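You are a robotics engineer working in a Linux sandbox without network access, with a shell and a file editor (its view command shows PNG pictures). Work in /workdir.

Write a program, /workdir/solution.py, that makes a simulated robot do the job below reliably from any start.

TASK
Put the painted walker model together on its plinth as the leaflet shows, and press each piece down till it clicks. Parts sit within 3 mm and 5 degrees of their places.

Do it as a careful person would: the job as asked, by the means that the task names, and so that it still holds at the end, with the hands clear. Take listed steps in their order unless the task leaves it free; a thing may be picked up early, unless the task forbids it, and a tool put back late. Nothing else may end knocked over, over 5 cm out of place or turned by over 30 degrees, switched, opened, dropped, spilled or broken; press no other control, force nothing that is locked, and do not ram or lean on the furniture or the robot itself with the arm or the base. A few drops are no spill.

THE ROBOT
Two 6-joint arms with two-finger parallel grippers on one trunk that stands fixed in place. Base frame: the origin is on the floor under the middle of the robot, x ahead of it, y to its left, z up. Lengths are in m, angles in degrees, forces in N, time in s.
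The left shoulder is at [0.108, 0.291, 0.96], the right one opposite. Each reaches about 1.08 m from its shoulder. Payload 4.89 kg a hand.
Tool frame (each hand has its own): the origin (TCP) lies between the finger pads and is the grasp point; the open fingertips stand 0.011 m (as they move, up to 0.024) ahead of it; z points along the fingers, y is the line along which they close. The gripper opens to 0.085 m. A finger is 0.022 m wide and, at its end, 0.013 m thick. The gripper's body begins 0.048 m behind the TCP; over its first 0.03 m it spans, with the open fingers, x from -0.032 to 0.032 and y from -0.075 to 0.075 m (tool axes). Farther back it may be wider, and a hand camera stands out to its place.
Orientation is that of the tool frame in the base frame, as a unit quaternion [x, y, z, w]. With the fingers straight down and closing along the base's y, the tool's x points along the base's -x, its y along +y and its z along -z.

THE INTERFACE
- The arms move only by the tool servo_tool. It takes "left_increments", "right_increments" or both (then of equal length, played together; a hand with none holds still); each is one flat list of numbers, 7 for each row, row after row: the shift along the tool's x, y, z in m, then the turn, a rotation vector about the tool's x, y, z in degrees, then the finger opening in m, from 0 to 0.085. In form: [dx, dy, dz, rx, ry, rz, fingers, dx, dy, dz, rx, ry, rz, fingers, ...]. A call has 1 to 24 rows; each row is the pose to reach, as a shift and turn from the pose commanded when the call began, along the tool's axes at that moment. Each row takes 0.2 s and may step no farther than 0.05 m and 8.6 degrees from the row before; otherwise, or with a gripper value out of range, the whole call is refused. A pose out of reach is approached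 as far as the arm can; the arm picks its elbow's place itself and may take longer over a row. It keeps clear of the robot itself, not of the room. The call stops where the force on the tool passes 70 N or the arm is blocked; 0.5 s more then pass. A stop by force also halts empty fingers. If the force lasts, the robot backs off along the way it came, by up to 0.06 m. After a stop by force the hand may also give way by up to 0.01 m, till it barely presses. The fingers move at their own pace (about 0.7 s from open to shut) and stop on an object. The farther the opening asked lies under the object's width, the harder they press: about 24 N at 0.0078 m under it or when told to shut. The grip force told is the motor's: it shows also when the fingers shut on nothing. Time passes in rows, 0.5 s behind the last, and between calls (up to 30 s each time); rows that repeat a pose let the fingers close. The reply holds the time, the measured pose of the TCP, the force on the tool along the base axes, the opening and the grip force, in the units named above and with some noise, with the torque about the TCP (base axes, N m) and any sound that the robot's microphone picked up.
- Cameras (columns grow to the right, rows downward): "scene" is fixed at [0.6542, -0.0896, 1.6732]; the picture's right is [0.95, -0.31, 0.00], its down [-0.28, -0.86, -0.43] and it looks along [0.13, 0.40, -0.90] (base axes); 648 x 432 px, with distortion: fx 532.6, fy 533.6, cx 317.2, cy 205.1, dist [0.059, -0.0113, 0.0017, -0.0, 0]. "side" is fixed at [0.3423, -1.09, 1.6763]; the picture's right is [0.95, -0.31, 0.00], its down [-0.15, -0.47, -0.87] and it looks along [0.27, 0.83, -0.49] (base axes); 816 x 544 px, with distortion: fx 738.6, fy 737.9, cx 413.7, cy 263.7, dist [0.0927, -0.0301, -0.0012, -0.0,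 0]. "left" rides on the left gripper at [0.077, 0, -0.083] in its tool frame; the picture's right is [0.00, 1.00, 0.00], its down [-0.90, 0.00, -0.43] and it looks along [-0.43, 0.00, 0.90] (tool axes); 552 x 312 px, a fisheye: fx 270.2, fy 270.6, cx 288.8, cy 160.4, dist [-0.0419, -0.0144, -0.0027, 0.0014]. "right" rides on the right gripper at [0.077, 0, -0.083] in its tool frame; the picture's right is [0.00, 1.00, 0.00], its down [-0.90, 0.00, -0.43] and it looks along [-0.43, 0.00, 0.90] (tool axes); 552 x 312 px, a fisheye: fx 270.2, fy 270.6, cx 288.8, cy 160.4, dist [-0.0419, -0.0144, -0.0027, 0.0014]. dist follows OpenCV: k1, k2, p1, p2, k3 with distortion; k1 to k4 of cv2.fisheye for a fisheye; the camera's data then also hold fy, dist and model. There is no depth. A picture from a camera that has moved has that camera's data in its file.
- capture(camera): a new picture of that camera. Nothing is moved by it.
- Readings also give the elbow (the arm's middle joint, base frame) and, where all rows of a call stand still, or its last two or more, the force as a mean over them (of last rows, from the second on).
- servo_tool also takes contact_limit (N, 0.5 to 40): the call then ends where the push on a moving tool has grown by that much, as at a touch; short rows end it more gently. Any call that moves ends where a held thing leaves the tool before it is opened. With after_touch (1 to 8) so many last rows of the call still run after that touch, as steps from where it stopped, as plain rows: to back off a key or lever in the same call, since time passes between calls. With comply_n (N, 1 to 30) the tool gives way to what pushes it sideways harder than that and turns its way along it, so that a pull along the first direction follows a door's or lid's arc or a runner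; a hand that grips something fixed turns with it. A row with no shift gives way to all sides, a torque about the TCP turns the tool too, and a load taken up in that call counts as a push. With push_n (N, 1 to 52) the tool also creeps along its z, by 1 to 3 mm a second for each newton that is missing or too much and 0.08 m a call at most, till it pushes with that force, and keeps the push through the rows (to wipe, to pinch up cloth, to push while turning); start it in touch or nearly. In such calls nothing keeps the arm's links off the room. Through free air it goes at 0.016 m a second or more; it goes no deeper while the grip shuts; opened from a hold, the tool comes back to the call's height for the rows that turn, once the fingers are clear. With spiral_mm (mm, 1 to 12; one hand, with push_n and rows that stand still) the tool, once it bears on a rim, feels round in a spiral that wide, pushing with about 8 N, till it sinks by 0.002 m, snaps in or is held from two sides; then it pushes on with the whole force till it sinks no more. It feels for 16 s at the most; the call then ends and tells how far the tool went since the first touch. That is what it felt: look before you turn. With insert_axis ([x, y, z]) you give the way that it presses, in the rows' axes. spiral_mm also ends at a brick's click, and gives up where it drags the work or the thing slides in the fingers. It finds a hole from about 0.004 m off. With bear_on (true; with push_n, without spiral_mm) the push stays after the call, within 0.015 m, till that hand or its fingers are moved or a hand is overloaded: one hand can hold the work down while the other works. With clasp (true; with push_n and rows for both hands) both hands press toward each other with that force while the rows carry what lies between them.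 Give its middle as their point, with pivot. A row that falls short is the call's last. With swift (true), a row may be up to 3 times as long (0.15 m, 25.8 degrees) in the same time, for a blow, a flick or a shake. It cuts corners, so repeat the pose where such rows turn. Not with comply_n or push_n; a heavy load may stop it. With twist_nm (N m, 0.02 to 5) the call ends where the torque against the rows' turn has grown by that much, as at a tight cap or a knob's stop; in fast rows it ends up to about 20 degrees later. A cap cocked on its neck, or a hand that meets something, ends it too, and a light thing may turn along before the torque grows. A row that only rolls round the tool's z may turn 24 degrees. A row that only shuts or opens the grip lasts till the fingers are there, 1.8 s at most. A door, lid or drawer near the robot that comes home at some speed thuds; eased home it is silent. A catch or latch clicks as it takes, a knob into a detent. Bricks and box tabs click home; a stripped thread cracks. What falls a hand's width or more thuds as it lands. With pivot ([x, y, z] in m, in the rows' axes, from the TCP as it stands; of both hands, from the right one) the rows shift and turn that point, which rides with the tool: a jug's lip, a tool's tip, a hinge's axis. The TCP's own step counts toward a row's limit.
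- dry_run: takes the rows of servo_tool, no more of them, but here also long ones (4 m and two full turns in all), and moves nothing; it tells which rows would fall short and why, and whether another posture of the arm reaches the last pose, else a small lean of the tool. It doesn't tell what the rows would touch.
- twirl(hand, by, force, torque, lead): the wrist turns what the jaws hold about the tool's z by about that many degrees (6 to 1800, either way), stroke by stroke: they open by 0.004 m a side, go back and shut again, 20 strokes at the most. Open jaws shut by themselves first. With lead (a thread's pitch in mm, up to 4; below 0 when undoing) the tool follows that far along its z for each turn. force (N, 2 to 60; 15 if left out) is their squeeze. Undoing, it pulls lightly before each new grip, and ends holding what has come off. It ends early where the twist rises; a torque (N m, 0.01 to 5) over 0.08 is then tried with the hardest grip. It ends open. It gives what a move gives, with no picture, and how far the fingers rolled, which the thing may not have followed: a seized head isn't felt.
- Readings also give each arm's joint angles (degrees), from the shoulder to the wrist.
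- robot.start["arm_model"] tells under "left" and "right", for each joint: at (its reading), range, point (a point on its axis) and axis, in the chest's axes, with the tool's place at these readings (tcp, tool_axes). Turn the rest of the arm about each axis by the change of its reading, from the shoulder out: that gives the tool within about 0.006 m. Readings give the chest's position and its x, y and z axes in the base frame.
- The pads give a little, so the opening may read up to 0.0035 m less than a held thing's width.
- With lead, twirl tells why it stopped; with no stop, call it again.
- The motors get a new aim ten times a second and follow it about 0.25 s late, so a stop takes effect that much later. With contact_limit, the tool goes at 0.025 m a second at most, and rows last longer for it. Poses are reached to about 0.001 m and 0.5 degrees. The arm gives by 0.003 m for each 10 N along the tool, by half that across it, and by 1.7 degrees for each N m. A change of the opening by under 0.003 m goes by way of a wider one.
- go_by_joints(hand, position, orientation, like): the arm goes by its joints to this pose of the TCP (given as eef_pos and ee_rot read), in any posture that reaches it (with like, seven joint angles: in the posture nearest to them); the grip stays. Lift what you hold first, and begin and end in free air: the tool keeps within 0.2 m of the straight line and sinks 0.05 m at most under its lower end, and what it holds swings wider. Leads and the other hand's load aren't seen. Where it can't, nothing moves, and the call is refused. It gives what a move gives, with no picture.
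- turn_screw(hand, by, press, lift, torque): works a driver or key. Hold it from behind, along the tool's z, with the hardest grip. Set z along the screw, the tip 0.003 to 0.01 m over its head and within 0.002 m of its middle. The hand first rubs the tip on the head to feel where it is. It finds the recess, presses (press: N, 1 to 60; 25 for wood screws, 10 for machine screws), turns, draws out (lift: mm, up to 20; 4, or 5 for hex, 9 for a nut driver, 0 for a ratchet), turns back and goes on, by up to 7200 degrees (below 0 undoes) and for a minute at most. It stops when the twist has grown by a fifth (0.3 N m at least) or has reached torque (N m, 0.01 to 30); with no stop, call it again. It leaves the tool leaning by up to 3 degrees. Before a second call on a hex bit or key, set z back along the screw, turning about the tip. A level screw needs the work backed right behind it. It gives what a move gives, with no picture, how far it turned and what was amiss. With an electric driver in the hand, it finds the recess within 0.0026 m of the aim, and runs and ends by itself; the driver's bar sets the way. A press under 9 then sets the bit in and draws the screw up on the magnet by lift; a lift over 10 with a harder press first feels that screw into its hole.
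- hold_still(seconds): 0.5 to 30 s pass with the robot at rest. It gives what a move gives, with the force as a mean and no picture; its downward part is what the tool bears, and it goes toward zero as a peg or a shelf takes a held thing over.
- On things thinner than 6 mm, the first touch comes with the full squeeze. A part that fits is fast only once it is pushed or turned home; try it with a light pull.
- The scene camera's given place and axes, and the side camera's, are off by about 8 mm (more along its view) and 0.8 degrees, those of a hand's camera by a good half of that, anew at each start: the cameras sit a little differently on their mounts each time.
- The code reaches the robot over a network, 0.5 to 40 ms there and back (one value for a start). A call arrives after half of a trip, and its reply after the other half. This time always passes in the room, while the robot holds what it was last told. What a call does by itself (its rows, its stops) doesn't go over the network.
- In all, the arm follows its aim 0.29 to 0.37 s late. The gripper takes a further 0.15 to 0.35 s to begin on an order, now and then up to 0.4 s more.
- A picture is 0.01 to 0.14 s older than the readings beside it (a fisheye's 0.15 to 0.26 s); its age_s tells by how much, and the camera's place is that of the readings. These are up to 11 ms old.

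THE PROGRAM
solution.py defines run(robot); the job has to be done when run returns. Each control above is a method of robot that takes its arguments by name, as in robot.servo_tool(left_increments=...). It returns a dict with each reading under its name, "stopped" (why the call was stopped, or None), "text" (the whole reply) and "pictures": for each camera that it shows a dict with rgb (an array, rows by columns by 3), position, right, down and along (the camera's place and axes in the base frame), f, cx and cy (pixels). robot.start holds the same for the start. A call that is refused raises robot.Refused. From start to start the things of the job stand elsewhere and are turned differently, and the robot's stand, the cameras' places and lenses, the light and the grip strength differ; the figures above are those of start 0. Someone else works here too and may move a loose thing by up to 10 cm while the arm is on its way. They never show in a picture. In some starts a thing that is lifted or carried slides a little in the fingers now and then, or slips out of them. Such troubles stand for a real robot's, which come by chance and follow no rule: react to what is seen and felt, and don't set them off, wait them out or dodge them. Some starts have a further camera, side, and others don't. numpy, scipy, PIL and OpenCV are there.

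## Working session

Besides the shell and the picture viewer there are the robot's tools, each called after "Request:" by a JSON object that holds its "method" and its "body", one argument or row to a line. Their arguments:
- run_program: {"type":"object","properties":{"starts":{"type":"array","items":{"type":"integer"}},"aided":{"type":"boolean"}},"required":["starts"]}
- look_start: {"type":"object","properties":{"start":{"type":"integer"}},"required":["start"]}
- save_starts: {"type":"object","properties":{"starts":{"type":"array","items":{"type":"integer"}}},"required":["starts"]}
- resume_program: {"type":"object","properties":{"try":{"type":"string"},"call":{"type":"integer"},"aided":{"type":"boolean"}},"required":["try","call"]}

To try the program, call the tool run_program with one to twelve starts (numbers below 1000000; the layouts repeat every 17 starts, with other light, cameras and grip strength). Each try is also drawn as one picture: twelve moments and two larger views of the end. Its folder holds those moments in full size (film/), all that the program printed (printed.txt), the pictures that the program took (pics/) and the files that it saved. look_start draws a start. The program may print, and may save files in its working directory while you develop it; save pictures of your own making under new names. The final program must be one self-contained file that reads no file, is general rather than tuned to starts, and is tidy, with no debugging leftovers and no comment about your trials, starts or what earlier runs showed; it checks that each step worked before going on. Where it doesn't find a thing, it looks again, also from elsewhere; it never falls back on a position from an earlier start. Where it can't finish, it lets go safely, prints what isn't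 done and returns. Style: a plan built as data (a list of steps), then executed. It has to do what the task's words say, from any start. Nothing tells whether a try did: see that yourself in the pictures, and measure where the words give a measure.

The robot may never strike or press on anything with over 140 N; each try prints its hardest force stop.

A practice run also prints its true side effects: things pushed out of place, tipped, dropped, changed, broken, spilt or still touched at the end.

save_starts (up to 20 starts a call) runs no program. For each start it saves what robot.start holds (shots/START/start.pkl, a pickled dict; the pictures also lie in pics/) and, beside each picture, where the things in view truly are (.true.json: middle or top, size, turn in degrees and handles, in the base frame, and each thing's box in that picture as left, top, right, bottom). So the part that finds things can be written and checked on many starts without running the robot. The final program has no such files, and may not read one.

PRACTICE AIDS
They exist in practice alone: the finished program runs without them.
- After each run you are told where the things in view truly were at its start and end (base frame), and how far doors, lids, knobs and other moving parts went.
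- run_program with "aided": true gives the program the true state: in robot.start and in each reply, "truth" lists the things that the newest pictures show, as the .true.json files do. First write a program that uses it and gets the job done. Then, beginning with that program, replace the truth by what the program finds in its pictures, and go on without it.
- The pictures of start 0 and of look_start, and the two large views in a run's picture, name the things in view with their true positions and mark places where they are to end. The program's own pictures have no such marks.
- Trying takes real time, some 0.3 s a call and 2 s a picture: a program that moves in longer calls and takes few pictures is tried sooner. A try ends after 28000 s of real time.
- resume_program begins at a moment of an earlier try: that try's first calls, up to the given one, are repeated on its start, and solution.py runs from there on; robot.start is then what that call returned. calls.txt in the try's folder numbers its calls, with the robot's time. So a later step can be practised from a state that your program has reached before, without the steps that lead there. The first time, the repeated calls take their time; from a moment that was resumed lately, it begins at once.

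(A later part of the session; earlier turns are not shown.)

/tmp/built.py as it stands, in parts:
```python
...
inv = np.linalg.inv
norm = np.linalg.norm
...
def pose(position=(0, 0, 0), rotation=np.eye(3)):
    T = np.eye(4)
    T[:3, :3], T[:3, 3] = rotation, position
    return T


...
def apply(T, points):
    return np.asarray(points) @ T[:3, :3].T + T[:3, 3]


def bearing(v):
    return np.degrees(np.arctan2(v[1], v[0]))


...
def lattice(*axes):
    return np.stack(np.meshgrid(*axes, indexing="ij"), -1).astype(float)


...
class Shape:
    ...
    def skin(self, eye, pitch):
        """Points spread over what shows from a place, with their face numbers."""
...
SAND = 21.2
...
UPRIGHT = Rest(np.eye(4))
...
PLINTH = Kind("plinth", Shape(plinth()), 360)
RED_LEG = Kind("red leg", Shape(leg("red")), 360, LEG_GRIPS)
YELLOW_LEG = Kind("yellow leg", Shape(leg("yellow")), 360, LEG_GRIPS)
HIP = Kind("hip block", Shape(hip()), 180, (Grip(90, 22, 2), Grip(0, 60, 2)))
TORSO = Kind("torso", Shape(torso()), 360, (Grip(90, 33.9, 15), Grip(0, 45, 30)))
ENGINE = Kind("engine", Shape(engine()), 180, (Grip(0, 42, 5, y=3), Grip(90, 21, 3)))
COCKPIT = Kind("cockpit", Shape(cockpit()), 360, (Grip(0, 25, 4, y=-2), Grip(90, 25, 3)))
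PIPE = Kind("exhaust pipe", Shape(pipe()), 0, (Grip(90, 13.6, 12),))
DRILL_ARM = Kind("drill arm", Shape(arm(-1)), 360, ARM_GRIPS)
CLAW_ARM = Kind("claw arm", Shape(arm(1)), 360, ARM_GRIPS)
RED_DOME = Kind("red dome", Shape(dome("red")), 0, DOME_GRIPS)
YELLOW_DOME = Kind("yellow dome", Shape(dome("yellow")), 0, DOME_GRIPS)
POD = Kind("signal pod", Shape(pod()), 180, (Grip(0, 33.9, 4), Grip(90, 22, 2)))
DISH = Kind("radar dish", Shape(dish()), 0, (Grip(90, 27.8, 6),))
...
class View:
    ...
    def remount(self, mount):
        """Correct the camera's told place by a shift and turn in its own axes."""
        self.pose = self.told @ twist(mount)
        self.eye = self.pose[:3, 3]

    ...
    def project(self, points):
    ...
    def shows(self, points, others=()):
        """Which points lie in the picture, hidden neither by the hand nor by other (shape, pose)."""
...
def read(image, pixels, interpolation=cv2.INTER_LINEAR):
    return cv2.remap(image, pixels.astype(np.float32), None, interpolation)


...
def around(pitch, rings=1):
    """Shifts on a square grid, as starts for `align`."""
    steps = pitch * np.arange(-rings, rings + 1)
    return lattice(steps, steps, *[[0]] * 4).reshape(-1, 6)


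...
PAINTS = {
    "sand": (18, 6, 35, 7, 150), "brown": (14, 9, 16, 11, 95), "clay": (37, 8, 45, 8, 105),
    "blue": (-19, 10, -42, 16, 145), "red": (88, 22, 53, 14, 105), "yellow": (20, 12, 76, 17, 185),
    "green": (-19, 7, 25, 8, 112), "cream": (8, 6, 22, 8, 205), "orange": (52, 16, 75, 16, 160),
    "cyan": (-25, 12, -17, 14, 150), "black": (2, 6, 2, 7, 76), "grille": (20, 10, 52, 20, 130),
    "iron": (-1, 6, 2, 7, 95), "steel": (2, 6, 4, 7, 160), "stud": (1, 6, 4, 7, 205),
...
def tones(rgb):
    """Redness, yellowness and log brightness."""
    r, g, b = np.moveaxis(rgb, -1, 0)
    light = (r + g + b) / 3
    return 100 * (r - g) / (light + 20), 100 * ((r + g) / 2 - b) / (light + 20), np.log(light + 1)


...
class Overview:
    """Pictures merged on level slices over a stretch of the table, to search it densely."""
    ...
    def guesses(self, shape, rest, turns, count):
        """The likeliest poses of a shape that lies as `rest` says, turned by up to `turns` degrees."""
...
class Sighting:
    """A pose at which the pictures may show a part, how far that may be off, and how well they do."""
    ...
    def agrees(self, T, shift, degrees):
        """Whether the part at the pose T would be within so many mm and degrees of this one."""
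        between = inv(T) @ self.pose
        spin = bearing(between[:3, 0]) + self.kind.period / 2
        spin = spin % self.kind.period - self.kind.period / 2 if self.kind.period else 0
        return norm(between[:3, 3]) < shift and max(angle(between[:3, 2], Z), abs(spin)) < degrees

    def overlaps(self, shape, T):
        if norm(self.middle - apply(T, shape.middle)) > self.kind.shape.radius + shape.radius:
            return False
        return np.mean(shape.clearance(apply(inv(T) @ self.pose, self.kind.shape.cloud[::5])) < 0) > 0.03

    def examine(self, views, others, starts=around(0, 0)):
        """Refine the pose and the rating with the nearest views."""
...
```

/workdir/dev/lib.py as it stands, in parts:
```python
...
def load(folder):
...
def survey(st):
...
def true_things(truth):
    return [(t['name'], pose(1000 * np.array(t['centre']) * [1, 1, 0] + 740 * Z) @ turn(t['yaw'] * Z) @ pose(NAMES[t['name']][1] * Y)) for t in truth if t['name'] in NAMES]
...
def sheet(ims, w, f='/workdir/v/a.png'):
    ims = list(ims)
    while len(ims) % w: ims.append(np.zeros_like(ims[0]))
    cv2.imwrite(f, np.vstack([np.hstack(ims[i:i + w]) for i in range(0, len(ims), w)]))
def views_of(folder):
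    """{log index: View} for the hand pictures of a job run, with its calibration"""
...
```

```bash
cd /workdir && cat dev/t_plan.py; cat dev/ev.py; ls runs/012_*27*/ | head -20; du -sh runs; df -h . | tail -1
```

```text
from lib import *
D=pickle.load(open('/workdir/dev/survey_fit.pkl','rb'))
KN={'red leg':RED_LEG,'yellow leg':YELLOW_LEG,'hip block':HIP,'green torso':TORSO,'cream cockpit':COCKPIT,'black engine':ENGINE,'copper exhaust pipe':PIPE,'drill arm':DRILL_ARM,'claw arm':CLAW_ARM,'red shoulder dome':RED_DOME,'yellow shoulder dome':YELLOW_DOME,'white signal pod':POD,'radar dish':DISH}
class Fake: pass
def setup(st):
    m,F,told,g=D[st];s0,sc,V=survey(st)
    for v in V: v.remount(m);v.balance=g
    r=Fake();r.start=s0;job=Job(r);room=job.room;room.plinth=F[0][1]
    for n,T in F[1:]:
        next(p for p in room.pieces if p.kind is KN[n] and p.pose is None).pose=T
    job.arms.sort(key=lambda arm:-arm.posture(arm.facing(room.plinth[:3,3]))[0])
    room.set_clutter(clutter_in(V,room.plinth@pose((0,110,0)),(410,270)))
    room.table=ConvexHull(room.points()[:,:2]).equations
    return job,V
def f(st):
    job,V=setup(st);room=job.room;t0=time.time();out=[]
    lean=lambda T:round(angle(T[:3,2],-Z))
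    for p in room.pieces:
        g=room.fitting(job.fitter,p,p.pose);s=p.kind.name[:2]+p.kind.name.split()[-1][:2]
        if not g:
            h=room.shifting(job.arms,p)
            if not h: out.append(s+':FAIL');p.fitted=True;p.pose=None;continue
            s+='[%s%d c%.0f r%.0f]'%(h.arm.side[0],lean(h.take),h.cost,h.arm.posture(h.take)[0])
            p.pose=h.leave@inv(h.take)@p.pose;g=room.fitting(job.fitter,p,p.pose)
        out.append(s+':%.0f'%g.cost+('L' if lean(g.take) else '')+('w%.0f'%g.width if g.width!=p.kind.grips[0].width else ''))
        p.fitted=True;p.pose=None
    return '%d %s %.0fs'%(st,' '.join(out),time.time()-t0)
if __name__=='__main__':
    from multiprocessing import Pool
    for l in Pool(2).imap(f,[int(a) for a in sys.argv[1:]] or range(17)): print(l)
from lib import *
def rel(A,B):
    t=untwist(inv(A)@B);return '['+' '.join('%.1f'%v for v in t[:3])+' |'+' '.join('%.1f'%v for v in t[3:])+']'
def f3(v): return '('+' '.join('%.1f'%x for x in v)+')'
def lines(folder):
    E=pickle.load(open(folder+'/events.pkl','rb'));P=np.eye(4)
    for w,i,d in E:
        if w in('calibrated','model','refound'):P=d['plinth']
        inP=lambda T,U:f3(P[:3,:3].T@(T-U)[:3,3])
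        if w=='plinth': s='%.2f rough %s'%(d['rating'],rel(d['pose'],d['rough']))
        elif w=='calibrated': s='%s %s %s %s'%(d['side'],d['correction'],d['plinth'][:3,3],d['balance'])
        elif w=='found': s='%s %.2f at %s tilt %.0f %s'%(d['name'],d['rating'],f3(d['pose'][:3,3]),angle(d['pose'][:3,2],Z),['%.2f@%.0f'%(r,norm((T-d['pose'])[:3,3])) for r,T in d['rivals'][1:]])
        elif w=='pregrasp': s='%s %s r %.2f/%.2f cost %.1f open %.0f lean %.0f %s'%(d['name'],rel(d['was'],d['pose']),d['rating'],d['expected'],d['cost'],d['opening'],angle(d['take'][:3,2],-Z),d['side'])
        elif w=='closed': s='w %.1f/%.1f %s F%s'%(d['width'],d['expected'],rel(d['take'],d['tool']),f3(d['force']))
        elif w=='inhand': s=rel(inv(d['planned']),inv(d['hold']))
        elif w=='hover': s='hold d%s turn%s r %.2f w %.1f'%(f3((d['hold']-d['before'])[:3,3]),f3(untwist(d['hold']@inv(d['before']))[3:]),d['rating'],d['width'])
        elif w in('model','refound'): s='%s r %.2f'%(rel(d['was'],d['plinth']),d['rating'])
        elif w=='above': s='%s nudge %s'%(inP(d['tool'],d['leave']),d['nudge'])
        elif w in('touch','press'): s='%s F%s w%.1f %s'%(inP(d['tool'],d['leave']),f3(P[:3,:3].T@d['force']),d['width'],d['sounds'])
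        elif w=='fitted': s='%s %s r %.2f'%(d['name'],rel(d['goal'],d['seen']),d['rating'])
        else: s=' '.join('%s=%s'%(k,f3(v) if getattr(v,'shape',0)==(3,) else f3(v[:3,3]) if getattr(v,'shape',0)==(4,4) else '%.1f'%v if isinstance(v,float) else v) for k,v in d.items() if k!='cpu')
        yield i,w,d,s
def show(folder,only=None,lo=0,hi=1e9):
    for i,w,d,s in lines(folder):
        if (not only or w in only) and lo<=i<=hi: print(i,w,s)
if __name__=='__main__':
    a=sys.argv;show('/workdir/runs/'+a[1],a[2].split(',') if len(a)>2 and a[2] else None,*map(int,a[3:]))
calls.txt
events.pkl
film
film.png
log.pkl
pics
printed.txt
solution.py
961M	runs
/dev/vda        252G  2.5G   79G   3% /
```

```bash
cd /workdir/dev && cat t_find.py; cat > t_27.py <<'E'
from ev import *
f='/workdir/runs/012_start27'
log,E,get=views_of(f)
print([ (w,i) for w,i,d in E][:24])
caps=[i for i,(n,kw,o) in enumerate(log) if n=='capture']
print(caps[:24])
tr=log[0][2].get('truth'); print(type(tr), [ (t['name'],np.round(1000*np.array(t['centre']))) for t in tr][:40] if isinstance(tr,list) else tr.keys())
E
OMP_NUM_THREADS=1 timeout 100 python3 t_27.py; python3 ev.py 012_start27 found,looked 0 100
```

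```text
from lib import *
from multiprocessing import Pool
D=pickle.load(open('survey_fit.pkl','rb'))
UP=Rest(np.eye(4))
def sym(n): return 0 if n.split()[-1] in ('pipe','dome','dish') else 180 if n.split()[-1] in('block','engine','pod') else 360
def f(st):
    m,F,told,g=D[st];s0,sc,V=survey(st);out=[];t0=time.time()
    for v in V: v.remount(m);v.balance=g
    P=F[0][1];ov=Overview(V,apply(P,[-40,90,0]),(330,380) if st!=13 else (380,380))
    for n in list(SH)[1:]:
        G=ov.guesses(SH[n],UP,sym(n),10);R=[]
        for s,T in G:
            vs=sorted([v for v in V if v.shows(apply(T,[SH[n].middle]))[0]],key=lambda v:norm(v.eye-T[:3,3]))[:4]
            T=align(SH[n],T,vs,[],(4,4,.01,.01,.01,8 if sym(n) else .01))
            d=min((norm(T[:3,3]-U[:3,3]),abs((bearing((inv(U)@T)[:3,0])+sym(n)/2)%sym(n)-sym(n)/2) if sym(n) else 0) for a,U in F if a==n)
            R.append((s,rate(SH[n],T,vs,[]),d[0]<3 and d[1]<8,d[0],T))
        out.append((n,R))
    print(st,round(time.time()-t0),end='; ',flush=True)
    return st,out
if __name__=='__main__':
    O=dict(Pool(2).map(f,[int(a) for a in sys.argv[1:]] or range(17)));pickle.dump(O,open('find.pkl','wb'));print()
    for i,n in enumerate(list(SH)[1:]):
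        R=[O[st][i][1] for st in O]
        tr=[max([r[1] for r in x if r[2]],default=0) for x in R]
        rank=[min([k for k,r in enumerate(x) if r[2]],default=99) for x in R]
        near=[max([r[1] for r in x if not r[2] and r[3]<25],default=0) for x in R]
        far=[max([r[1] for r in x if not r[2] and r[3]>=25],default=0) for x in R]
        print('%-20s'%n,'rank',max(rank),'true %.2f %.2f'%(min(tr),np.median(tr)),'near %.2f margin %.2f'%(max(near),min(np.subtract(tr,near))),'far %.2f margin %.2f'%(max(far),min(np.subtract(tr,far))))
[('plinth', 3), ('calibrated', 18), ('looked', 44), ('looked', 55), ('looked', 70), ('found', 70), ('found', 70), ('found', 70), ('found', 70), ('found', 70), ('found', 70), ('found', 70), ('found', 70), ('found', 70), ('found', 70), ('found', 70), ('found', 70), ('found', 70), ('found', 70), ('plan', 70), ('pregrasp', 73), ('closed', 75), ('inhand', 76), ('hover', 79)]
[3, 5, 7, 9, 11, 14, 16, 18, 21, 23, 25, 27, 29, 31, 33, 35, 37, 39, 42, 44, 46, 48, 51, 53]
<class 'list'> [('walker plinth', array([704., 214., 763.])), ('red leg', array([948., 341., 772.])), ('yellow leg', array([672.,  78., 772.])), ('hip block', array([758., 389., 752.])), ('green torso', array([840., 175., 762.])), ('cream cockpit', array([836., 477., 756.])), ('black engine', array([824., -19., 756.])), ('copper exhaust pipe', array([959., 118., 759.])), ('copper exhaust pipe', array([963., 186., 759.])), ('drill arm', array([825., 319., 769.])), ('red shoulder dome', array([916.,  67., 748.])), ('claw arm', array([930.,  -8., 769.])), ('yellow shoulder dome', array([848.,  53., 748.])), ('white signal pod', array([723.,  20., 751.])), ('radar dish', array([751., 330., 750.])), ('red thumb nut', array([372., 675., 824.]))]
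44 looked n=6
55 looked n=5
70 looked n=7
70 found red dome 0.74 at (916.3 68.3 741.1) tilt 0 ['0.57@243', '0.57@244', '0.45@236']
70 found engine 0.62 at (824.9 -17.5 741.1) tilt 0 ['0.31@284', '0.18@663', '0.14@649']
70 found yellow dome 0.59 at (847.9 56.4 741.1) tilt 0 ['0.31@178', '0.22@171']
70 found cockpit 0.58 at (835.6 476.6 741.0) tilt 0 ['0.45@0', '0.43@0', '0.40@0']
70 found torso 0.57 at (840.3 175.4 741.0) tilt 0 ['0.41@0', '0.10@189', '0.10@214']
70 found claw arm 0.48 at (936.5 15.2 741.1) tilt 0 ['0.33@317', '0.27@333', '0.20@316']
70 found yellow leg 0.48 at (671.2 75.7 741.1) tilt 0 ['0.34@1', '0.30@383', '0.19@267']
70 found hip block 0.47 at (756.3 388.7 741.1) tilt 0 ['0.19@595', '0.17@300', '0.14@251']
70 found drill arm 0.46 at (846.7 318.9 741.0) tilt 0 ['0.27@2', '0.22@326', '0.18@13']
70 found red leg 0.46 at (945.1 343.0 741.0) tilt 0 ['0.32@4', '0.24@1', '0.13@534']
70 found exhaust pipe 0.44 at (960.0 119.6 741.1) tilt 0 ['0.43@67', '0.14@17', '0.11@338']
70 found exhaust pipe 0.43 at (963.0 186.0 741.0) tilt 0 ['0.43@0', '0.14@68', '0.11@385']
70 found radar dish 0.30 at (892.4 -98.1 741.1) tilt 0 ['0.13@412', '0.12@481', '0.12@220']
70 found signal pod 0.13 at (1053.0 374.3 741.0) tilt 0 ['0.15@496', '0.13@0', '0.13@141']
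```

```bash
cd /workdir/dev && cat > data.py <<'E'
"""survey data sets: name -> (views, plinth, [(kind, true pose)])"""
from lib import *
KN={'red leg':RED_LEG,'yellow leg':YELLOW_LEG,'hip block':HIP,'green torso':TORSO,'cream cockpit':COCKPIT,'black engine':ENGINE,'copper exhaust pipe':PIPE,'drill arm':DRILL_ARM,'claw arm':CLAW_ARM,'red shoulder dome':RED_DOME,'yellow shoulder dome':YELLOW_DOME,'white signal pod':POD,'radar dish':DISH}
def names():
    return ['s%d'%i for i in range(17)]+sorted(os.path.basename(f) for f in glob.glob('/workdir/runs/0[1-9]*') if os.path.exists(f+'/events.pkl') and not os.path.basename(f).startswith('010'))
def dataset(name):
    if name[0]=='s':
        st=int(name[1:]);m,F,told,g=pickle.load(open('/workdir/dev/survey_fit.pkl','rb'))[st];s0,sc,V=survey(st)
        for v in V: v.remount(m);v.balance=g
        return V,F[0][1],[(KN[n],T) for n,T in F[1:]]
    log,E,get=views_of('/workdir/runs/'+name)
    caps=[i for i,(n,kw,o) in enumerate(log) if n=='capture'];i0=[i for w,i,d in E if w=='plinth'][-1]
    V=[get(i) for i in caps if i>i0][:13]
    P=[d for w,i,d in E if w=='calibrated'][0]['plinth']
    cache='/workdir/dev/cache_%s.pkl'%name
    if not os.path.exists(cache):
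        TT=true_things(log[0][2]['truth']);off=P@inv(TT[0][1]);F=[]
        for n,T in TT[1:]:
            s=Sighting(KN[n],off@T).examine(V,[],around(2));F.append((n,s.pose))
        pickle.dump(F,open(cache,'wb'))
    return V,P,[(KN[n],T) for n,T in pickle.load(open(cache,'rb'))]
E
cat > t_tone.py <<'E'
from data import *
from multiprocessing import Pool
def f(name):
    V,P,F=dataset(name);out={}
    things=[(k.shape,T) for k,T in F]+[(PLINTH.shape,P)]
    for shape,T in things:
        vs=sorted((v for v in V if v.shows(apply(T,[shape.middle]))[0]),key=lambda v:norm(v.eye-T[:3,3]))[:4]
        for v in vs:
            pts,faces=shape.skin(apply(inv(T),v.eye),max(2,shape.radius/16))
            sh=v.shows(apply(T,pts),[t for t in things if t[1] is not T])
            if not sh.any(): continue
            tone=np.array(tones(read(v.smooth,v.project(apply(T,pts[sh]))[None])[0]))
            paints,up=shape.paints[faces[sh]],shape.normals[faces[sh]]@T[2,:3]
            for p in set(paints):
                for u in (0,1):
                    own=(paints==p)&((up>.7)==u)
                    if own.any(): out.setdefault((p,u),[]).append(tone[:,own])
    return name,{k:np.concatenate(v,1) for k,v in out.items()},[(k.name,Sighting(k,T).examine(V,[]).rating) for k,T in F]
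if __name__=='__main__':
    R=Pool(2).map(f,names());pickle.dump(R,open('tones.pkl','wb'))
    ps=['sand','white','steel','stud','iron','cream','green','black','copper']
    print(ps)
    for name,o,r in R:
        print('%-12s'%name,' '.join('%3.0f %3.0f %3.0f |'%(*np.median(o[p,1][:2],1),np.exp(np.median(o[p,1][2]))) for p in ps[:7]),'%s %.2f'%min(r,key=lambda a:a[1]))
E
OMP_NUM_THREADS=1 OPENBLAS_NUM_THREADS=1 timeout 550 python3 t_tone.py
```

```text
['sand', 'white', 'steel', 'stud', 'iron', 'cream', 'green', 'black', 'copper']
s0            18  35 137 |   2   4 244 |   4   6 111 |   1   3 183 |   0   2  82 |   9  22 186 | -21  26 108 | red leg 0.40
s1            18  35 134 |  -3  -5 251 |   4   6 131 |   1   2 195 |   2   5  93 |   4  18 211 | -20  25 123 | radar dish 0.40
s2            18  34 135 |   4  -0 254 |   3   5 112 |   1   2 184 |   0   3  93 |   4  14 228 | -20  23 112 | red leg 0.38
s3            18  34 128 |  -1  -2 256 |   3   5 123 |   1   2 179 |   1   2  86 |   8  21 207 | -19  23 111 | radar dish 0.38
s4            18  35 148 |   1   1 251 |   2   4 148 |   1   4 202 |   0   2 101 |  11  27 152 | -21  26 113 | yellow leg 0.44
s5            18  34 123 |   2   3 236 |   3   5 112 |   2   4 155 |   0   2  79 |   9  23 159 | -17  23  94 | radar dish 0.32
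s6            18  34 132 |  -1   1 251 |   2   4 137 |   1   2 201 |  -0  -1 112 |   9  23 158 | -18  23 111 | radar dish 0.40
s7            19  36 168 |  -3  -3 255 |   2   4 176 |   1   3 224 |   1   3 107 |  -0  17 233 | -21  28 126 | yellow leg 0.35
s8            18  36 146 |  -2  -3 244 |   2   5 135 |   1   2 201 |   1   4  94 |  10  26 150 | -19  28 120 | exhaust pipe 0.43
s9            18  34 129 |  -1  -0 240 |   2   3 137 |   1   2 177 |  -1   1  85 |   6  20 192 | -21  24 109 | radar dish 0.46
s10           18  35 132 |  -1  -3 242 |   2   3 122 |   1   2 187 |   0   2  92 |   9  24 172 | -20  24 112 | exhaust pipe 0.44
s11           18  35 149 |   1  -0 255 |   3   4 126 |   1   3 201 |  -0   1 106 |   6  20 217 | -20  25 117 | red leg 0.38
s12           18  35 158 |  -1   4 254 |   1   4 153 |   1   5 207 |   0   2 102 |   1  14 237 | -22  25 119 | red leg 0.43
s13           18  35 149 |   2   6 244 |   3   6 136 |   2   5 185 |   1   3  84 |   9  25 189 | -21  25 104 | red leg 0.47
s14           18  35 132 |   0   4 241 |   2   5 142 |   1   4 190 |   0   2  84 |   8  22 186 | -18  24 117 | red leg 0.46
s15           18  35 139 |   2   1 247 |   3   5 129 |   1   3 196 |  -1   1  92 |  11  27 139 | -18  25  99 | cockpit 0.38
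s16           18  34 131 |   2  -2 255 |   1   2 139 |   0   1 192 |  -1   0  96 |  10  24 165 | -21  23 110 | yellow leg 0.48
011_start0    18  35 138 |   2   5 240 |   4   6 117 |   1   3 182 |   0   2  79 |   9  23 194 | -20  25 110 | red leg 0.38
011_start11   19  35 148 |   1   0 249 |   3   5 120 |   2   3 208 |   0   2 104 |   5  18 225 | -20  26 117 | red leg 0.37
011_start13   18  35 146 |   2   7 249 |   3   6 137 |   2   6 183 |   1   4  81 |   9  25 192 | -21  26 101 | red leg 0.46
011_start2    17  33 135 |   3  -2 254 |   2   3 115 |   1   1 182 |  -0   0  98 |   3   8 244 | -20  22 113 | red leg 0.38
012_start21   20  36 156 |   1   1 249 |   4   6 150 |   3   5 193 |   2   4 100 |  13  28 145 | -20  27 111 | yellow leg 0.42
012_start22   18  34 120 |  -1  -2 239 |   3   5 109 |   1   3 160 |   1   2  70 |   9  23 165 | -17  23  94 | radar dish 0.33
012_start24   18  35 147 |  -3  -2 244 |   3   4 127 |   1   3 187 |   1   2  87 |   7  21 195 | -21  26 104 | yellow leg 0.39
012_start25   18  35 187 |  -1  -2 256 |   2   5 151 |  -1   2 246 |   1   3 107 |  11  27 178 | -21  28 144 | signal pod 0.46
012_start26   18  34 124 |  -1  -5 226 |   2   3 113 |   1   1 179 |   0   2  82 |   5  17 194 | -21  25 112 | radar dish 0.38
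012_start27   17  32 110 |  -3  -7 200 |   1   0  94 |  -0  -1 149 |   0  -0  68 |   9  21 138 | -20  21  94 | signal pod 0.40
012_start29   19  36 142 |  -1  -0 255 |   2   5 146 |   1   5 189 |   1   4  97 |   2  16 227 | -20  26 110 | red leg 0.40
012_start30   17  34 130 |   1   2 242 |   1   3 124 |   1   3 167 |   0   2  80 |   9  23 192 | -21  24  96 | exhaust pipe 0.44
```

```bash
cd /workdir/dev && cat > t_rank.py <<'E'
from data import *
from multiprocessing import Pool
import built
def f(name):
    V,P,F=dataset(name);out={}
    if 'norm' in sys.argv:
        sand=apply(P,lattice(np.arange(-35,36,2),np.arange(18,45,2),[SAND])[:,:,0])
        g=140/np.median(np.concatenate([read(v.rgb,v.project(sand)).reshape(-1,3)*v.balance for v in V[:7]]).mean(1))
        for v in V: v.balance=v.balance*g;v.__dict__.pop('smooth',None);v.__dict__.pop('streaks',None)
    ov=Overview(V,P@pose((0,110,0)),(410,270))
    for k in dict.fromkeys(k for k,T in F):
        G=ov.guesses(k.shape,UPRIGHT,k.period,30);S=[Sighting(k,T) for s,T in G]
        for kk,T in F:
            if kk is k:
                hit=[i for i,s in enumerate(S) if s.agrees(T,6,20)]
                out.setdefault(k.name,[]).append((hit[0],G[hit[0]][0]/G[0][0],G[hit[0]][0]) if hit else (99,0,0))
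    return name,out
if __name__=='__main__':
    R=Pool(2).map(f,names())
    for k in R[0][1]:
        A=[(*x,n) for n,o in R for x in o[k]];A.sort(key=lambda a:a[1])
        print('%-13s'%k,'median score %.3f'%np.median([a[2] for a in A]),' '.join('%s:#%d %.2f %.3f;'%(a[3].replace('start',''),*a[:3]) for a in A[:4]))
E
export OMP_NUM_THREADS=1 OPENBLAS_NUM_THREADS=1; time timeout 550 python3 t_rank.py
```

```text
red leg       median score 0.087 011_2:#1 0.95 0.062; 011_11:#1 0.97 0.055; s0:#0 1.00 0.083; s1:#0 1.00 0.095;
yellow leg    median score 0.093 s2:#1 0.91 0.083; s6:#1 0.96 0.093; s0:#0 1.00 0.097; s1:#0 1.00 0.096;
hip block     median score 0.283 s0:#0 1.00 0.365; s1:#0 1.00 0.324; s2:#0 1.00 0.280; s3:#0 1.00 0.267;
torso         median score 0.236 s0:#0 1.00 0.215; s1:#0 1.00 0.327; s2:#0 1.00 0.237; s3:#0 1.00 0.223;
cockpit       median score 0.308 012_29:#1 1.00 0.202; s0:#0 1.00 0.300; s1:#0 1.00 0.282; s2:#0 1.00 0.271;
engine        median score 0.349 s0:#0 1.00 0.324; s1:#0 1.00 0.354; s2:#0 1.00 0.309; s3:#0 1.00 0.335;
exhaust pipe  median score 0.097 s8:#1 0.56 0.066; 011_0:#1 0.57 0.059; s0:#1 0.59 0.068; 011_13:#1 0.65 0.069;
drill arm     median score 0.161 011_0:#1 0.66 0.096; s6:#1 0.76 0.095; s0:#1 0.77 0.102; 011_11:#1 0.88 0.097;
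red dome      median score 0.345 s0:#0 1.00 0.358; s1:#0 1.00 0.263; s2:#0 1.00 0.445; s3:#0 1.00 0.321;
claw arm      median score 0.186 012_29:#1 0.98 0.109; s0:#0 1.00 0.178; s1:#0 1.00 0.158; s2:#0 1.00 0.161;
yellow dome   median score 0.212 s7:#1 0.66 0.085; s0:#0 1.00 0.218; s1:#0 1.00 0.224; s2:#0 1.00 0.252;
signal pod    median score 0.264 012_27:#99 0.00 0.000; s10:#1 0.97 0.188; s1:#1 0.99 0.167; s0:#0 1.00 0.298;
radar dish    median score 0.279 012_27:#12 0.37 0.125; 012_26:#3 0.43 0.177; s2:#7 0.48 0.191; s10:#4 0.51 0.210;
real	4m24.350s
user	7m54.252s
sys	0m3.685s
```

```bash
cd /workdir/dev && cat > t_27.py <<'E'
from data import *
V,P,F=dataset('012_start27')
ov=Overview(V,P@pose((0,110,0)),(410,270))
ims=[]
for k in (POD,DISH):
    T=[T for kk,T in F if kk is k][0];print(k.name,apply(inv(P),T[:3,3]),bearing((inv(P)@T)[:3,0]))
    G=ov.guesses(k.shape,UPRIGHT,k.period,30);print([(round(float(s),3),apply(inv(P),U[:3,3])[:2].round()) for s,U in G[:14]])
    o2=Overview(V,pose(T[:3,3],P[:3,:3]),(40,40));print([(round(float(s),3),apply(inv(T),U[:3,3])[:2].round()) for s,U in o2.guesses(k.shape,UPRIGHT,k.period,3)])
    vs=sorted((v for v in V if v.shows(apply(T,[k.shape.middle]))[0]),key=lambda v:norm(v.eye-T[:3,3]))[:5]
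    for v in vs:
        u=v.project(apply(T,k.shape.middle));ims.append(cv2.resize(cv2.getRectSubPix(np.clip(v.rgb*v.balance,0,255).astype(np.uint8)[...,::-1].copy(),(70,70),tuple(u)),None,fx=4,fy=4,interpolation=cv2.INTER_CUBIC))
    while len(ims)%5: ims.append(ims[0]*0)
sheet(ims,5)
E
OMP_NUM_THREADS=1 timeout 100 python3 t_27.py
```

```text
signal pod [192.07  21.4    0.  ] 139.03296063567177
[(0.15, array([-14., 300.])), (0.142, array([356., 282.])), (0.137, array([308., 184.])), (0.132, array([354., 284.])), (0.131, array([324., 186.])), (0.124, array([-28., 302.])), (0.123, array([-162.,  346.])), (0.123, array([358., 278.])), (0.115, array([-160.,  362.])), (0.112, array([370., 270.])), (0.11, array([310., 180.])), (0.109, array([130., 290.])), (0.107, array([-56., 316.])), (0.107, array([364., 272.]))]
[(0.076, array([-1.,  2.])), (0.039, array([5., 4.])), (0.038, array([ 1., 20.]))]
radar dish [-115.29   45.18   -0.  ] -156.27079031591552
[(0.338, array([348., 280.])), (0.332, array([314., 188.])), (0.3, array([162., 350.])), (0.197, array([352., 266.])), (0.177, array([-84., 304.])), (0.163, array([-160.,  300.])), (0.146, array([-152.,  322.])), (0.139, array([-346., -106.])), (0.138, array([392., 348.])), (0.137, array([ 38., 298.])), (0.133, array([336., 354.])), (0.128, array([312., 174.])), (0.125, array([-116.,   46.])), (0.124, array([ 98., 304.]))]
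[(0.132, array([0., 0.])), (0.037, array([11., -9.])), (0.031, array([  8., -27.]))]
```

View /workdir/v/a.png

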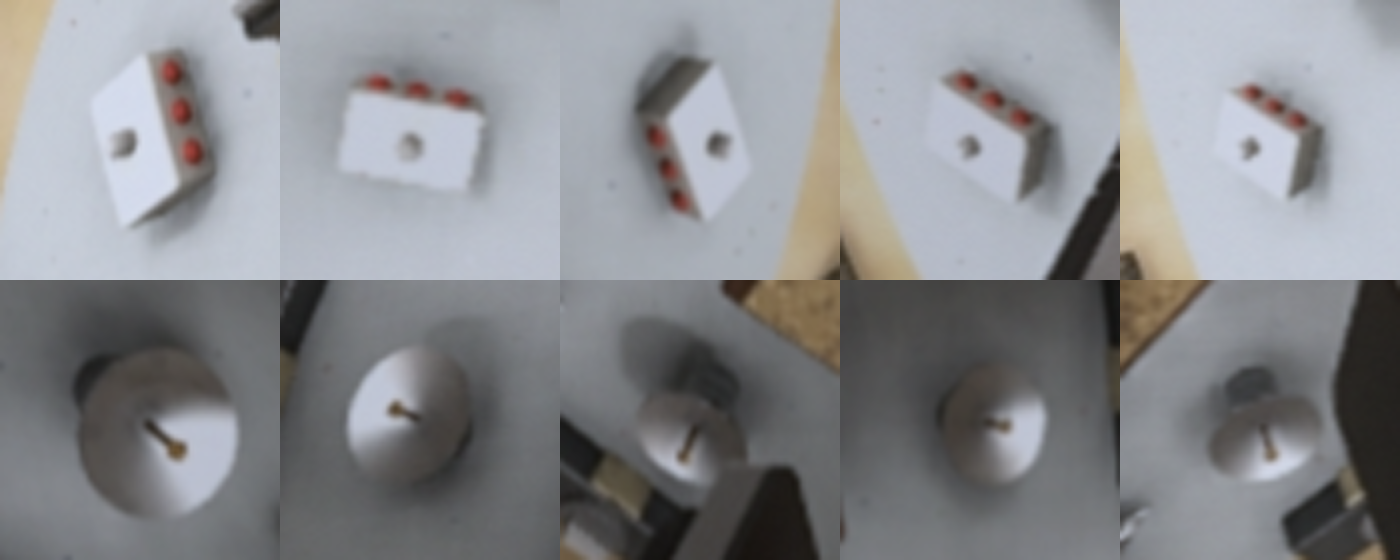

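```bash
cd /workdir/dev && cat > t_tone2.py <<'E'
from data import *
R=pickle.load(open('tones.pkl','rb'))
for p in PAINTS:
    s='%-7s %-24s'%(p,PAINTS[p])
    for u in (1,0):
        A=[o[p,u]-np.array([[0],[0],[np.median(o['sand',1][2])-np.log(140)]]) for n,o,r in R if (p,u) in o]
        if not A: s+=' '*48;continue
        A=np.concatenate(A,1);q=np.percentile(A,[16,50,84],axis=1)
        s+=' | n%6d r %3.0f %3.0f %3.0f y %3.0f %3.0f %3.0f L %3.0f %3.0f %3.0f'%(A.shape[1],*q[:,0],*q[:,1],*np.exp(q[:,2]))
    print(s)
E
timeout 100 python3 t_tone2.py
```

```text
sand    (18, 6, 35, 7, 150)      | n 38395 r  17  18  20 y  32  35  37 L 113 140 164 | n   408 r  16  18  20 y  28  32  34 L  52  93 125
brown   (14, 9, 16, 11, 95)      | n  5185 r   9  15  22 y  10  18  28 L  59  90 131 | n  1141 r   4   9  19 y   6  11  21 L  43  54  80
clay    (37, 8, 45, 8, 105)      | n  1433 r  35  38  40 y  41  46  47 L  86 111 129 | n   897 r  28  35  40 y  36  42  48 L  30  39  56
blue    (-19, 10, -42, 16, 145)  | n  1134 r -22 -18  -3 y -49 -42  -9 L 126 148 165 | n   785 r -23 -16  12 y -50 -34  19 L  43  66 130
red     (88, 22, 53, 14, 105)    | n 13761 r  58  87 102 y  36  50  60 L  72 100 129 | n 18096 r  41  81 102 y  28  50  62 L  49  71 100
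yellow  (20, 12, 76, 17, 185)    | n 12878 r   3  14  25 y  45  65  84 L 140 179 212 | n 16301 r  13  23  29 y  44  75  90 L  88 123 162
green   (-19, 7, 25, 8, 112)     | n 33383 r -23 -20 -14 y  19  25  29 L  86 111 133 | n 21379 r -22 -18  -8 y  17  27  31 L  45  64  90
cream   (8, 6, 22, 8, 205)       | n  9535 r   3   8  12 y  15  22  27 L 141 193 225 | n 11055 r   5   9  12 y  17  24  29 L  82 118 155
orange  (52, 16, 75, 16, 160)    | n   624 r  35  50  64 y  53  69  84 L 114 146 170 | n  1963 r  25  46  65 y  45  70  88 L  88 119 153
cyan    (-25, 12, -17, 14, 150)  | n    34 r   0   4   6 y  13  17  19 L  87 141 151 | n   335 r -27 -14  -0 y -18  -3  12 L  68  87 115
black   (2, 6, 2, 7, 76)         | n 19627 r   1   2   7 y   0   3  12 L  62  78 102 | n  8201 r  -1   3  10 y   1   5  27 L  39  53  81
grille  (20, 10, 52, 20, 130)    | n   374 r   8  14  19 y  19  35  48 L  54  70  97 | n  5798 r  15  21  25 y  42  56  65 L  64  80  99
iron    (-1, 6, 2, 7, 95)        | n 30365 r  -2   0   3 y  -1   2   8 L  67  90 129 | n 21202 r  -3   1  13 y   0   6  23 L  46  65  89
steel   (2, 6, 4, 7, 160)        | n 20796 r   0   2   6 y   0   4  10 L  92 131 207 | n  8330 r  -2   3  18 y   1   9  28 L  72 103 139
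stud    (1, 6, 4, 7, 205)        | n  5506 r  -1   1   3 y   1   3   6 L 154 189 223 | n 12193 r  -1   1   3 y   2   4   9 L  92 135 182
copper  (46, 12, 49, 13, 140)    | n  6173 r  17  33  48 y  20  38  52 L  83 117 164 | n 12877 r  26  46  55 y  27  49  61 L  73  92 116
white   (1, 5, 2, 6, 260)        | n 14405 r  -2   0   2 y  -3  -0   4 L 221 246 267 | n  6261 r   1   3  12 y   3   7  12 L  91 132 188
brass   (19, 10, 55, 18, 125)    | n   714 r   3   9  17 y  12  31  48 L  69 101 148 | n  1388 r   6  16  26 y  18  45  66 L  59  80 110
mat     (-2, 4, 0, 4, 195)                                                                                                      
wood    (16, 4, 31, 5, 150)                                                                                                     
```

```bash
cd /workdir && cp -r src dev/src_012 && cd dev && cat > t_var.py <<'E'
from data import *
from multiprocessing import Pool
import built
SETS=['012_start27','012_start26','012_start22','s2','s10','s5','s8','s7','s1','012_start29']
KINDS=[POD,DISH,PIPE,RED_LEG,YELLOW_DOME]
old=built.streaks
def f(a):
    name,(nrm,f1,f2,pn)=a
    if f1: built.streaks=lambda im,faint: old(np.log(im+20),f1 if faint==6 else f2)
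    else: built.streaks=old
    if pn: built.PAINTS.update(white=(0,5,1,7,245),steel=(2,6,5,7,140),stud=(1,6,4,7,195),cream=(8,6,22,8,195),copper=(42,13,46,14,135))
    V,P,F=dataset(name);out={}
    if nrm:
        sand=apply(P,lattice(np.arange(-35,36,2),np.arange(18,45,2),[SAND])[:,:,0])
        g=140/np.median(np.concatenate([read(v.rgb,v.project(sand)).reshape(-1,3)*v.balance for v in V[:7]]).mean(1))
        for v in V: v.balance=v.balance*g;v.__dict__.pop('smooth',None);v.__dict__.pop('streaks',None)
    ov=Overview(V,P@pose((0,110,0)),(410,270))
    for k in KINDS:
        G=ov.guesses(k.shape,UPRIGHT,k.period,30);S=[Sighting(k,T) for s,T in G];own=[T for kk,T in F if kk is k]
        oth=[(kk.shape,T) for kk,T in F]+[(PLINTH.shape,P)]
        false=[i for i,s in enumerate(S) if not any(s.overlaps(*o) for o in oth)]
        fr=max([S[i].examine(V,[]).rating for i in false[:6]],default=0)
        for T in own:
            hit=[i for i,s in enumerate(S) if s.agrees(T,6,20)]
            out.setdefault(k.name,[]).append((hit[0] if hit else 99,G[hit[0]][0]/G[false[0]][0] if hit else 0,Sighting(k,T).examine(V,[]).rating,fr))
    return name,out
if __name__=='__main__':
  for var in eval(sys.argv[1]):
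    R=Pool(2).map(f,[(s,var) for s in SETS]);print(var)
    for k in R[0][1]:
        A=np.array([x for n,o in R for x in o[k]])
        print('  %-12s'%k,'ranks',np.sort(A[:,0])[-3:].astype(int),'score ratio',np.sort(A[:,1])[:3],'true',np.percentile(A[:,2],[0,50]),'false',np.percentile(A[:,3],[50,100]),'margin',np.sort(A[:,2]-A[:,3])[:3],flush=True)
E
export OMP_NUM_THREADS=1 OPENBLAS_NUM_THREADS=1; time timeout 570 python3 t_var.py "[(0,0,0,0),(1,0,0,1),(1,.033,.04,1),(1,.018,.02,1),(1,.01,.012,1)]"
```

```text
(0, 0, 0, 0)
  signal pod   ranks [ 1  1 99] score ratio [0.   0.97 0.99] true [0.4  0.48] false [0.22 0.29] margin [0.15 0.15 0.17]
  radar dish   ranks [ 4  7 12] score ratio [0.37 0.43 0.48] true [0.32 0.45] false [0.27 0.34] margin [0.04 0.04 0.07]
  exhaust pipe ranks [1 1 1] score ratio [1.41 1.48 1.62] true [0.35 0.45] false [0.14 0.16] margin [0.19 0.21 0.26]
  red leg      ranks [0 0 0] score ratio [1.3  1.33 1.49] true [0.38 0.45] false [0.19 0.24] margin [0.18 0.19 0.22]
  yellow dome  ranks [0 0 1] score ratio [1.87 3.18 3.29] true [0.53 0.65] false [0.18 0.3 ] margin [0.23 0.34 0.35]
(1, 0, 0, 1)
  signal pod   ranks [ 0  0 14] score ratio [0.68 1.22 1.26] true [0.45 0.51] false [0.2  0.29] margin [0.17 0.21 0.25]
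  radar dish   ranks [4 4 8] score ratio [0.53 0.55 0.56] true [0.33 0.49] false [0.29 0.34] margin [0.06 0.06 0.07]
  exhaust pipe ranks [1 1 1] score ratio [1.38 1.48 1.52] true [0.37 0.46] false [0.14 0.18] margin [0.21 0.24 0.26]
  red leg      ranks [0 0 0] score ratio [1.18 1.3  1.57] true [0.37 0.46] false [0.2  0.25] margin [0.18 0.18 0.21]
  yellow dome  ranks [0 0 1] score ratio [2.17 3.29 3.66] true [0.53 0.64] false [0.19 0.3 ] margin [0.26 0.32 0.38]
(1, 0.033, 0.04, 1)
  signal pod   ranks [ 0  0 21] score ratio [0.67 1.2  1.26] true [0.45 0.51] false [0.21 0.29] margin [0.17 0.23 0.24]
  radar dish   ranks [4 4 8] score ratio [0.51 0.62 0.62] true [0.34 0.51] false [0.3  0.34] margin [0.07 0.08 0.08]
  exhaust pipe ranks [1 1 1] score ratio [1.11 1.13 1.19] true [0.38 0.46] false [0.15 0.19] margin [0.2  0.23 0.26]
  red leg      ranks [0 0 0] score ratio [1.09 1.31 1.41] true [0.39 0.47] false [0.24 0.27] margin [0.17 0.19 0.19]
  yellow dome  ranks [0 0 1] score ratio [2.29 3.53 3.75] true [0.53 0.65] false [0.19 0.3 ] margin [0.27 0.32 0.35]
(1, 0.018, 0.02, 1)
  signal pod   ranks [ 0  0 16] score ratio [0.65 1.09 1.14] true [0.47 0.52] false [0.22 0.29] margin [0.18 0.21 0.25]
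  radar dish   ranks [4 4 7] score ratio [0.51 0.55 0.58] true [0.35 0.52] false [0.31 0.35] margin [0.07 0.09 0.1 ]
  exhaust pipe ranks [2 2 2] score ratio [0.79 0.79 0.8 ] true [0.38 0.47] false [0.16 0.19] margin [0.2  0.22 0.26]
  red leg      ranks [0 0 0] score ratio [1.14 1.15 1.31] true [0.39 0.48] false [0.24 0.29] margin [0.15 0.16 0.17]
  yellow dome  ranks [0 0 1] score ratio [2.27 3.66 3.7 ] true [0.54 0.66] false [0.2 0.3] margin [0.28 0.33 0.38]
(1, 0.01, 0.012, 1)
  signal pod   ranks [ 0  0 15] score ratio [0.63 1.05 1.06] true [0.48 0.52] false [0.24 0.3 ] margin [0.19 0.21 0.23]
  radar dish   ranks [4 4 6] score ratio [0.5  0.53 0.57] true [0.36 0.52] false [0.31 0.35] margin [0.08 0.09 0.09]
  exhaust pipe ranks [2 2 2] score ratio [0.62 0.62 0.65] true [0.38 0.47] false [0.16 0.2 ] margin [0.2  0.21 0.23]
  red leg      ranks [0 0 1] score ratio [1.01 1.13 1.16] true [0.39 0.48] false [0.24 0.3 ] margin [0.15 0.15 0.19]
  yellow dome  ranks [0 0 1] score ratio [2.26 3.65 3.74] true [0.55 0.66] false [0.2 0.3] margin [0.28 0.36 0.36]
real	6m56.474s
user	11m19.586s
sys	0m9.170s
```

```bash
cd /workdir/dev && cat > t_lay.py <<'E'
from data import *
D=pickle.load(open('survey_fit.pkl','rb'))
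ims=[]
for st in range(17):
    m,F,told,g=D[st];P=F[0][1]
    A=np.array([apply(inv(P)@T,KN[n].shape.middle) for n,T in F[1:]])
    print(st,'plinth',P[:2,3].round(),round(bearing(P[:3,0])),'x',A[:,0].min().round(),A[:,0].max().round(),'y',A[:,1].min().round(),A[:,1].max().round())
    if st in (0,2,5,10,12,13):
        V,P,F=dataset('s%d'%st)
        grid=apply(P,lattice(np.arange(-520,520,1.5),np.arange(-220,420,1.5),[0])[:,:,0]);W=[];I=[]
        for v in V:
            px=v.project(grid);r=v.eye-grid;q=(r[...,2]/(r*r).sum(-1)*200)**8
            W.append(read(v.free,px,cv2.INTER_NEAREST)*q);I.append(read(v.smooth,px))
        W=np.array(W);im=(np.array(I)*W[...,None]).sum(0)/(W.sum(0)[...,None]+1e-30)
        ims.append(np.clip(im,0,255).astype(np.uint8).transpose(1,0,2)[::-1,:,::-1])
sheet(ims,2)
E
OMP_NUM_THREADS=1 timeout 200 python3 t_lay.py; for s in 21 22 24 25 26 29 30; do python3 ev.py 012_start$s found 0 100 | grep dish; done
```

```text
0 plinth [716. 225.] -89 x -254.0 217.0 y -45.0 256.0
1 plinth [754. 276.] -91 x -305.0 203.0 y -69.0 243.0
2 plinth [712. 275.] -90 x -238.0 225.0 y -89.0 227.0
3 plinth [711. 290.] -105 x -250.0 153.0 y -54.0 308.0
4 plinth [799. 179.] -83 x -269.0 228.0 y -56.0 276.0
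5 plinth [762. 274.] -90 x -283.0 218.0 y -80.0 262.0
6 plinth [712. 272.] -84 x -295.0 225.0 y -48.0 240.0
7 plinth [812. 175.] -90 x -261.0 230.0 y -67.0 239.0
8 plinth [728. 176.] -94 x -232.0 204.0 y -88.0 236.0
9 plinth [746. 276.] -93 x -227.0 202.0 y -61.0 285.0
10 plinth [704. 214.] -91 x -264.0 231.0 y -29.0 260.0
11 plinth [712. 200.] -91 x -357.0 145.0 y -55.0 220.0
12 plinth [794. 177.] -88 x -302.0 205.0 y -60.0 245.0
13 plinth [ 769. -309.] -135 x -270.0 193.0 y -74.0 226.0
14 plinth [712. 224.] -90 x -311.0 192.0 y -95.0 217.0
15 plinth [695. 226.] -106 x -293.0 166.0 y -129.0 295.0
16 plinth [694. 280.] -86 x -231.0 228.0 y -36.0 243.0
35 found radar dish 0.58 at (740.3 307.0 740.5) tilt 0 ['0.35@93', '0.31@281', '0.23@482']
45 found radar dish 0.43 at (795.1 557.6 740.8) tilt 0 ['0.23@717', '0.21@576', '0.20@563']
47 found radar dish 0.52 at (787.5 390.9 740.9) tilt 0 ['0.39@79', '0.34@408', '0.25@534']
38 found radar dish 0.50 at (776.9 342.7 740.7) tilt 0 ['0.34@153', '0.31@147', '0.30@152']
41 found radar dish 0.47 at (801.3 501.7 740.8) tilt 0 ['0.25@518', '0.20@354', '0.16@573']
46 found radar dish 0.54 at (913.1 345.8 741.0) tilt 0 ['0.31@103', '0.30@124', '0.25@456']
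37 found radar dish 0.57 at (848.8 -181.4 741.2) tilt 0 ['0.30@466', '0.26@297', '0.22@516']
```

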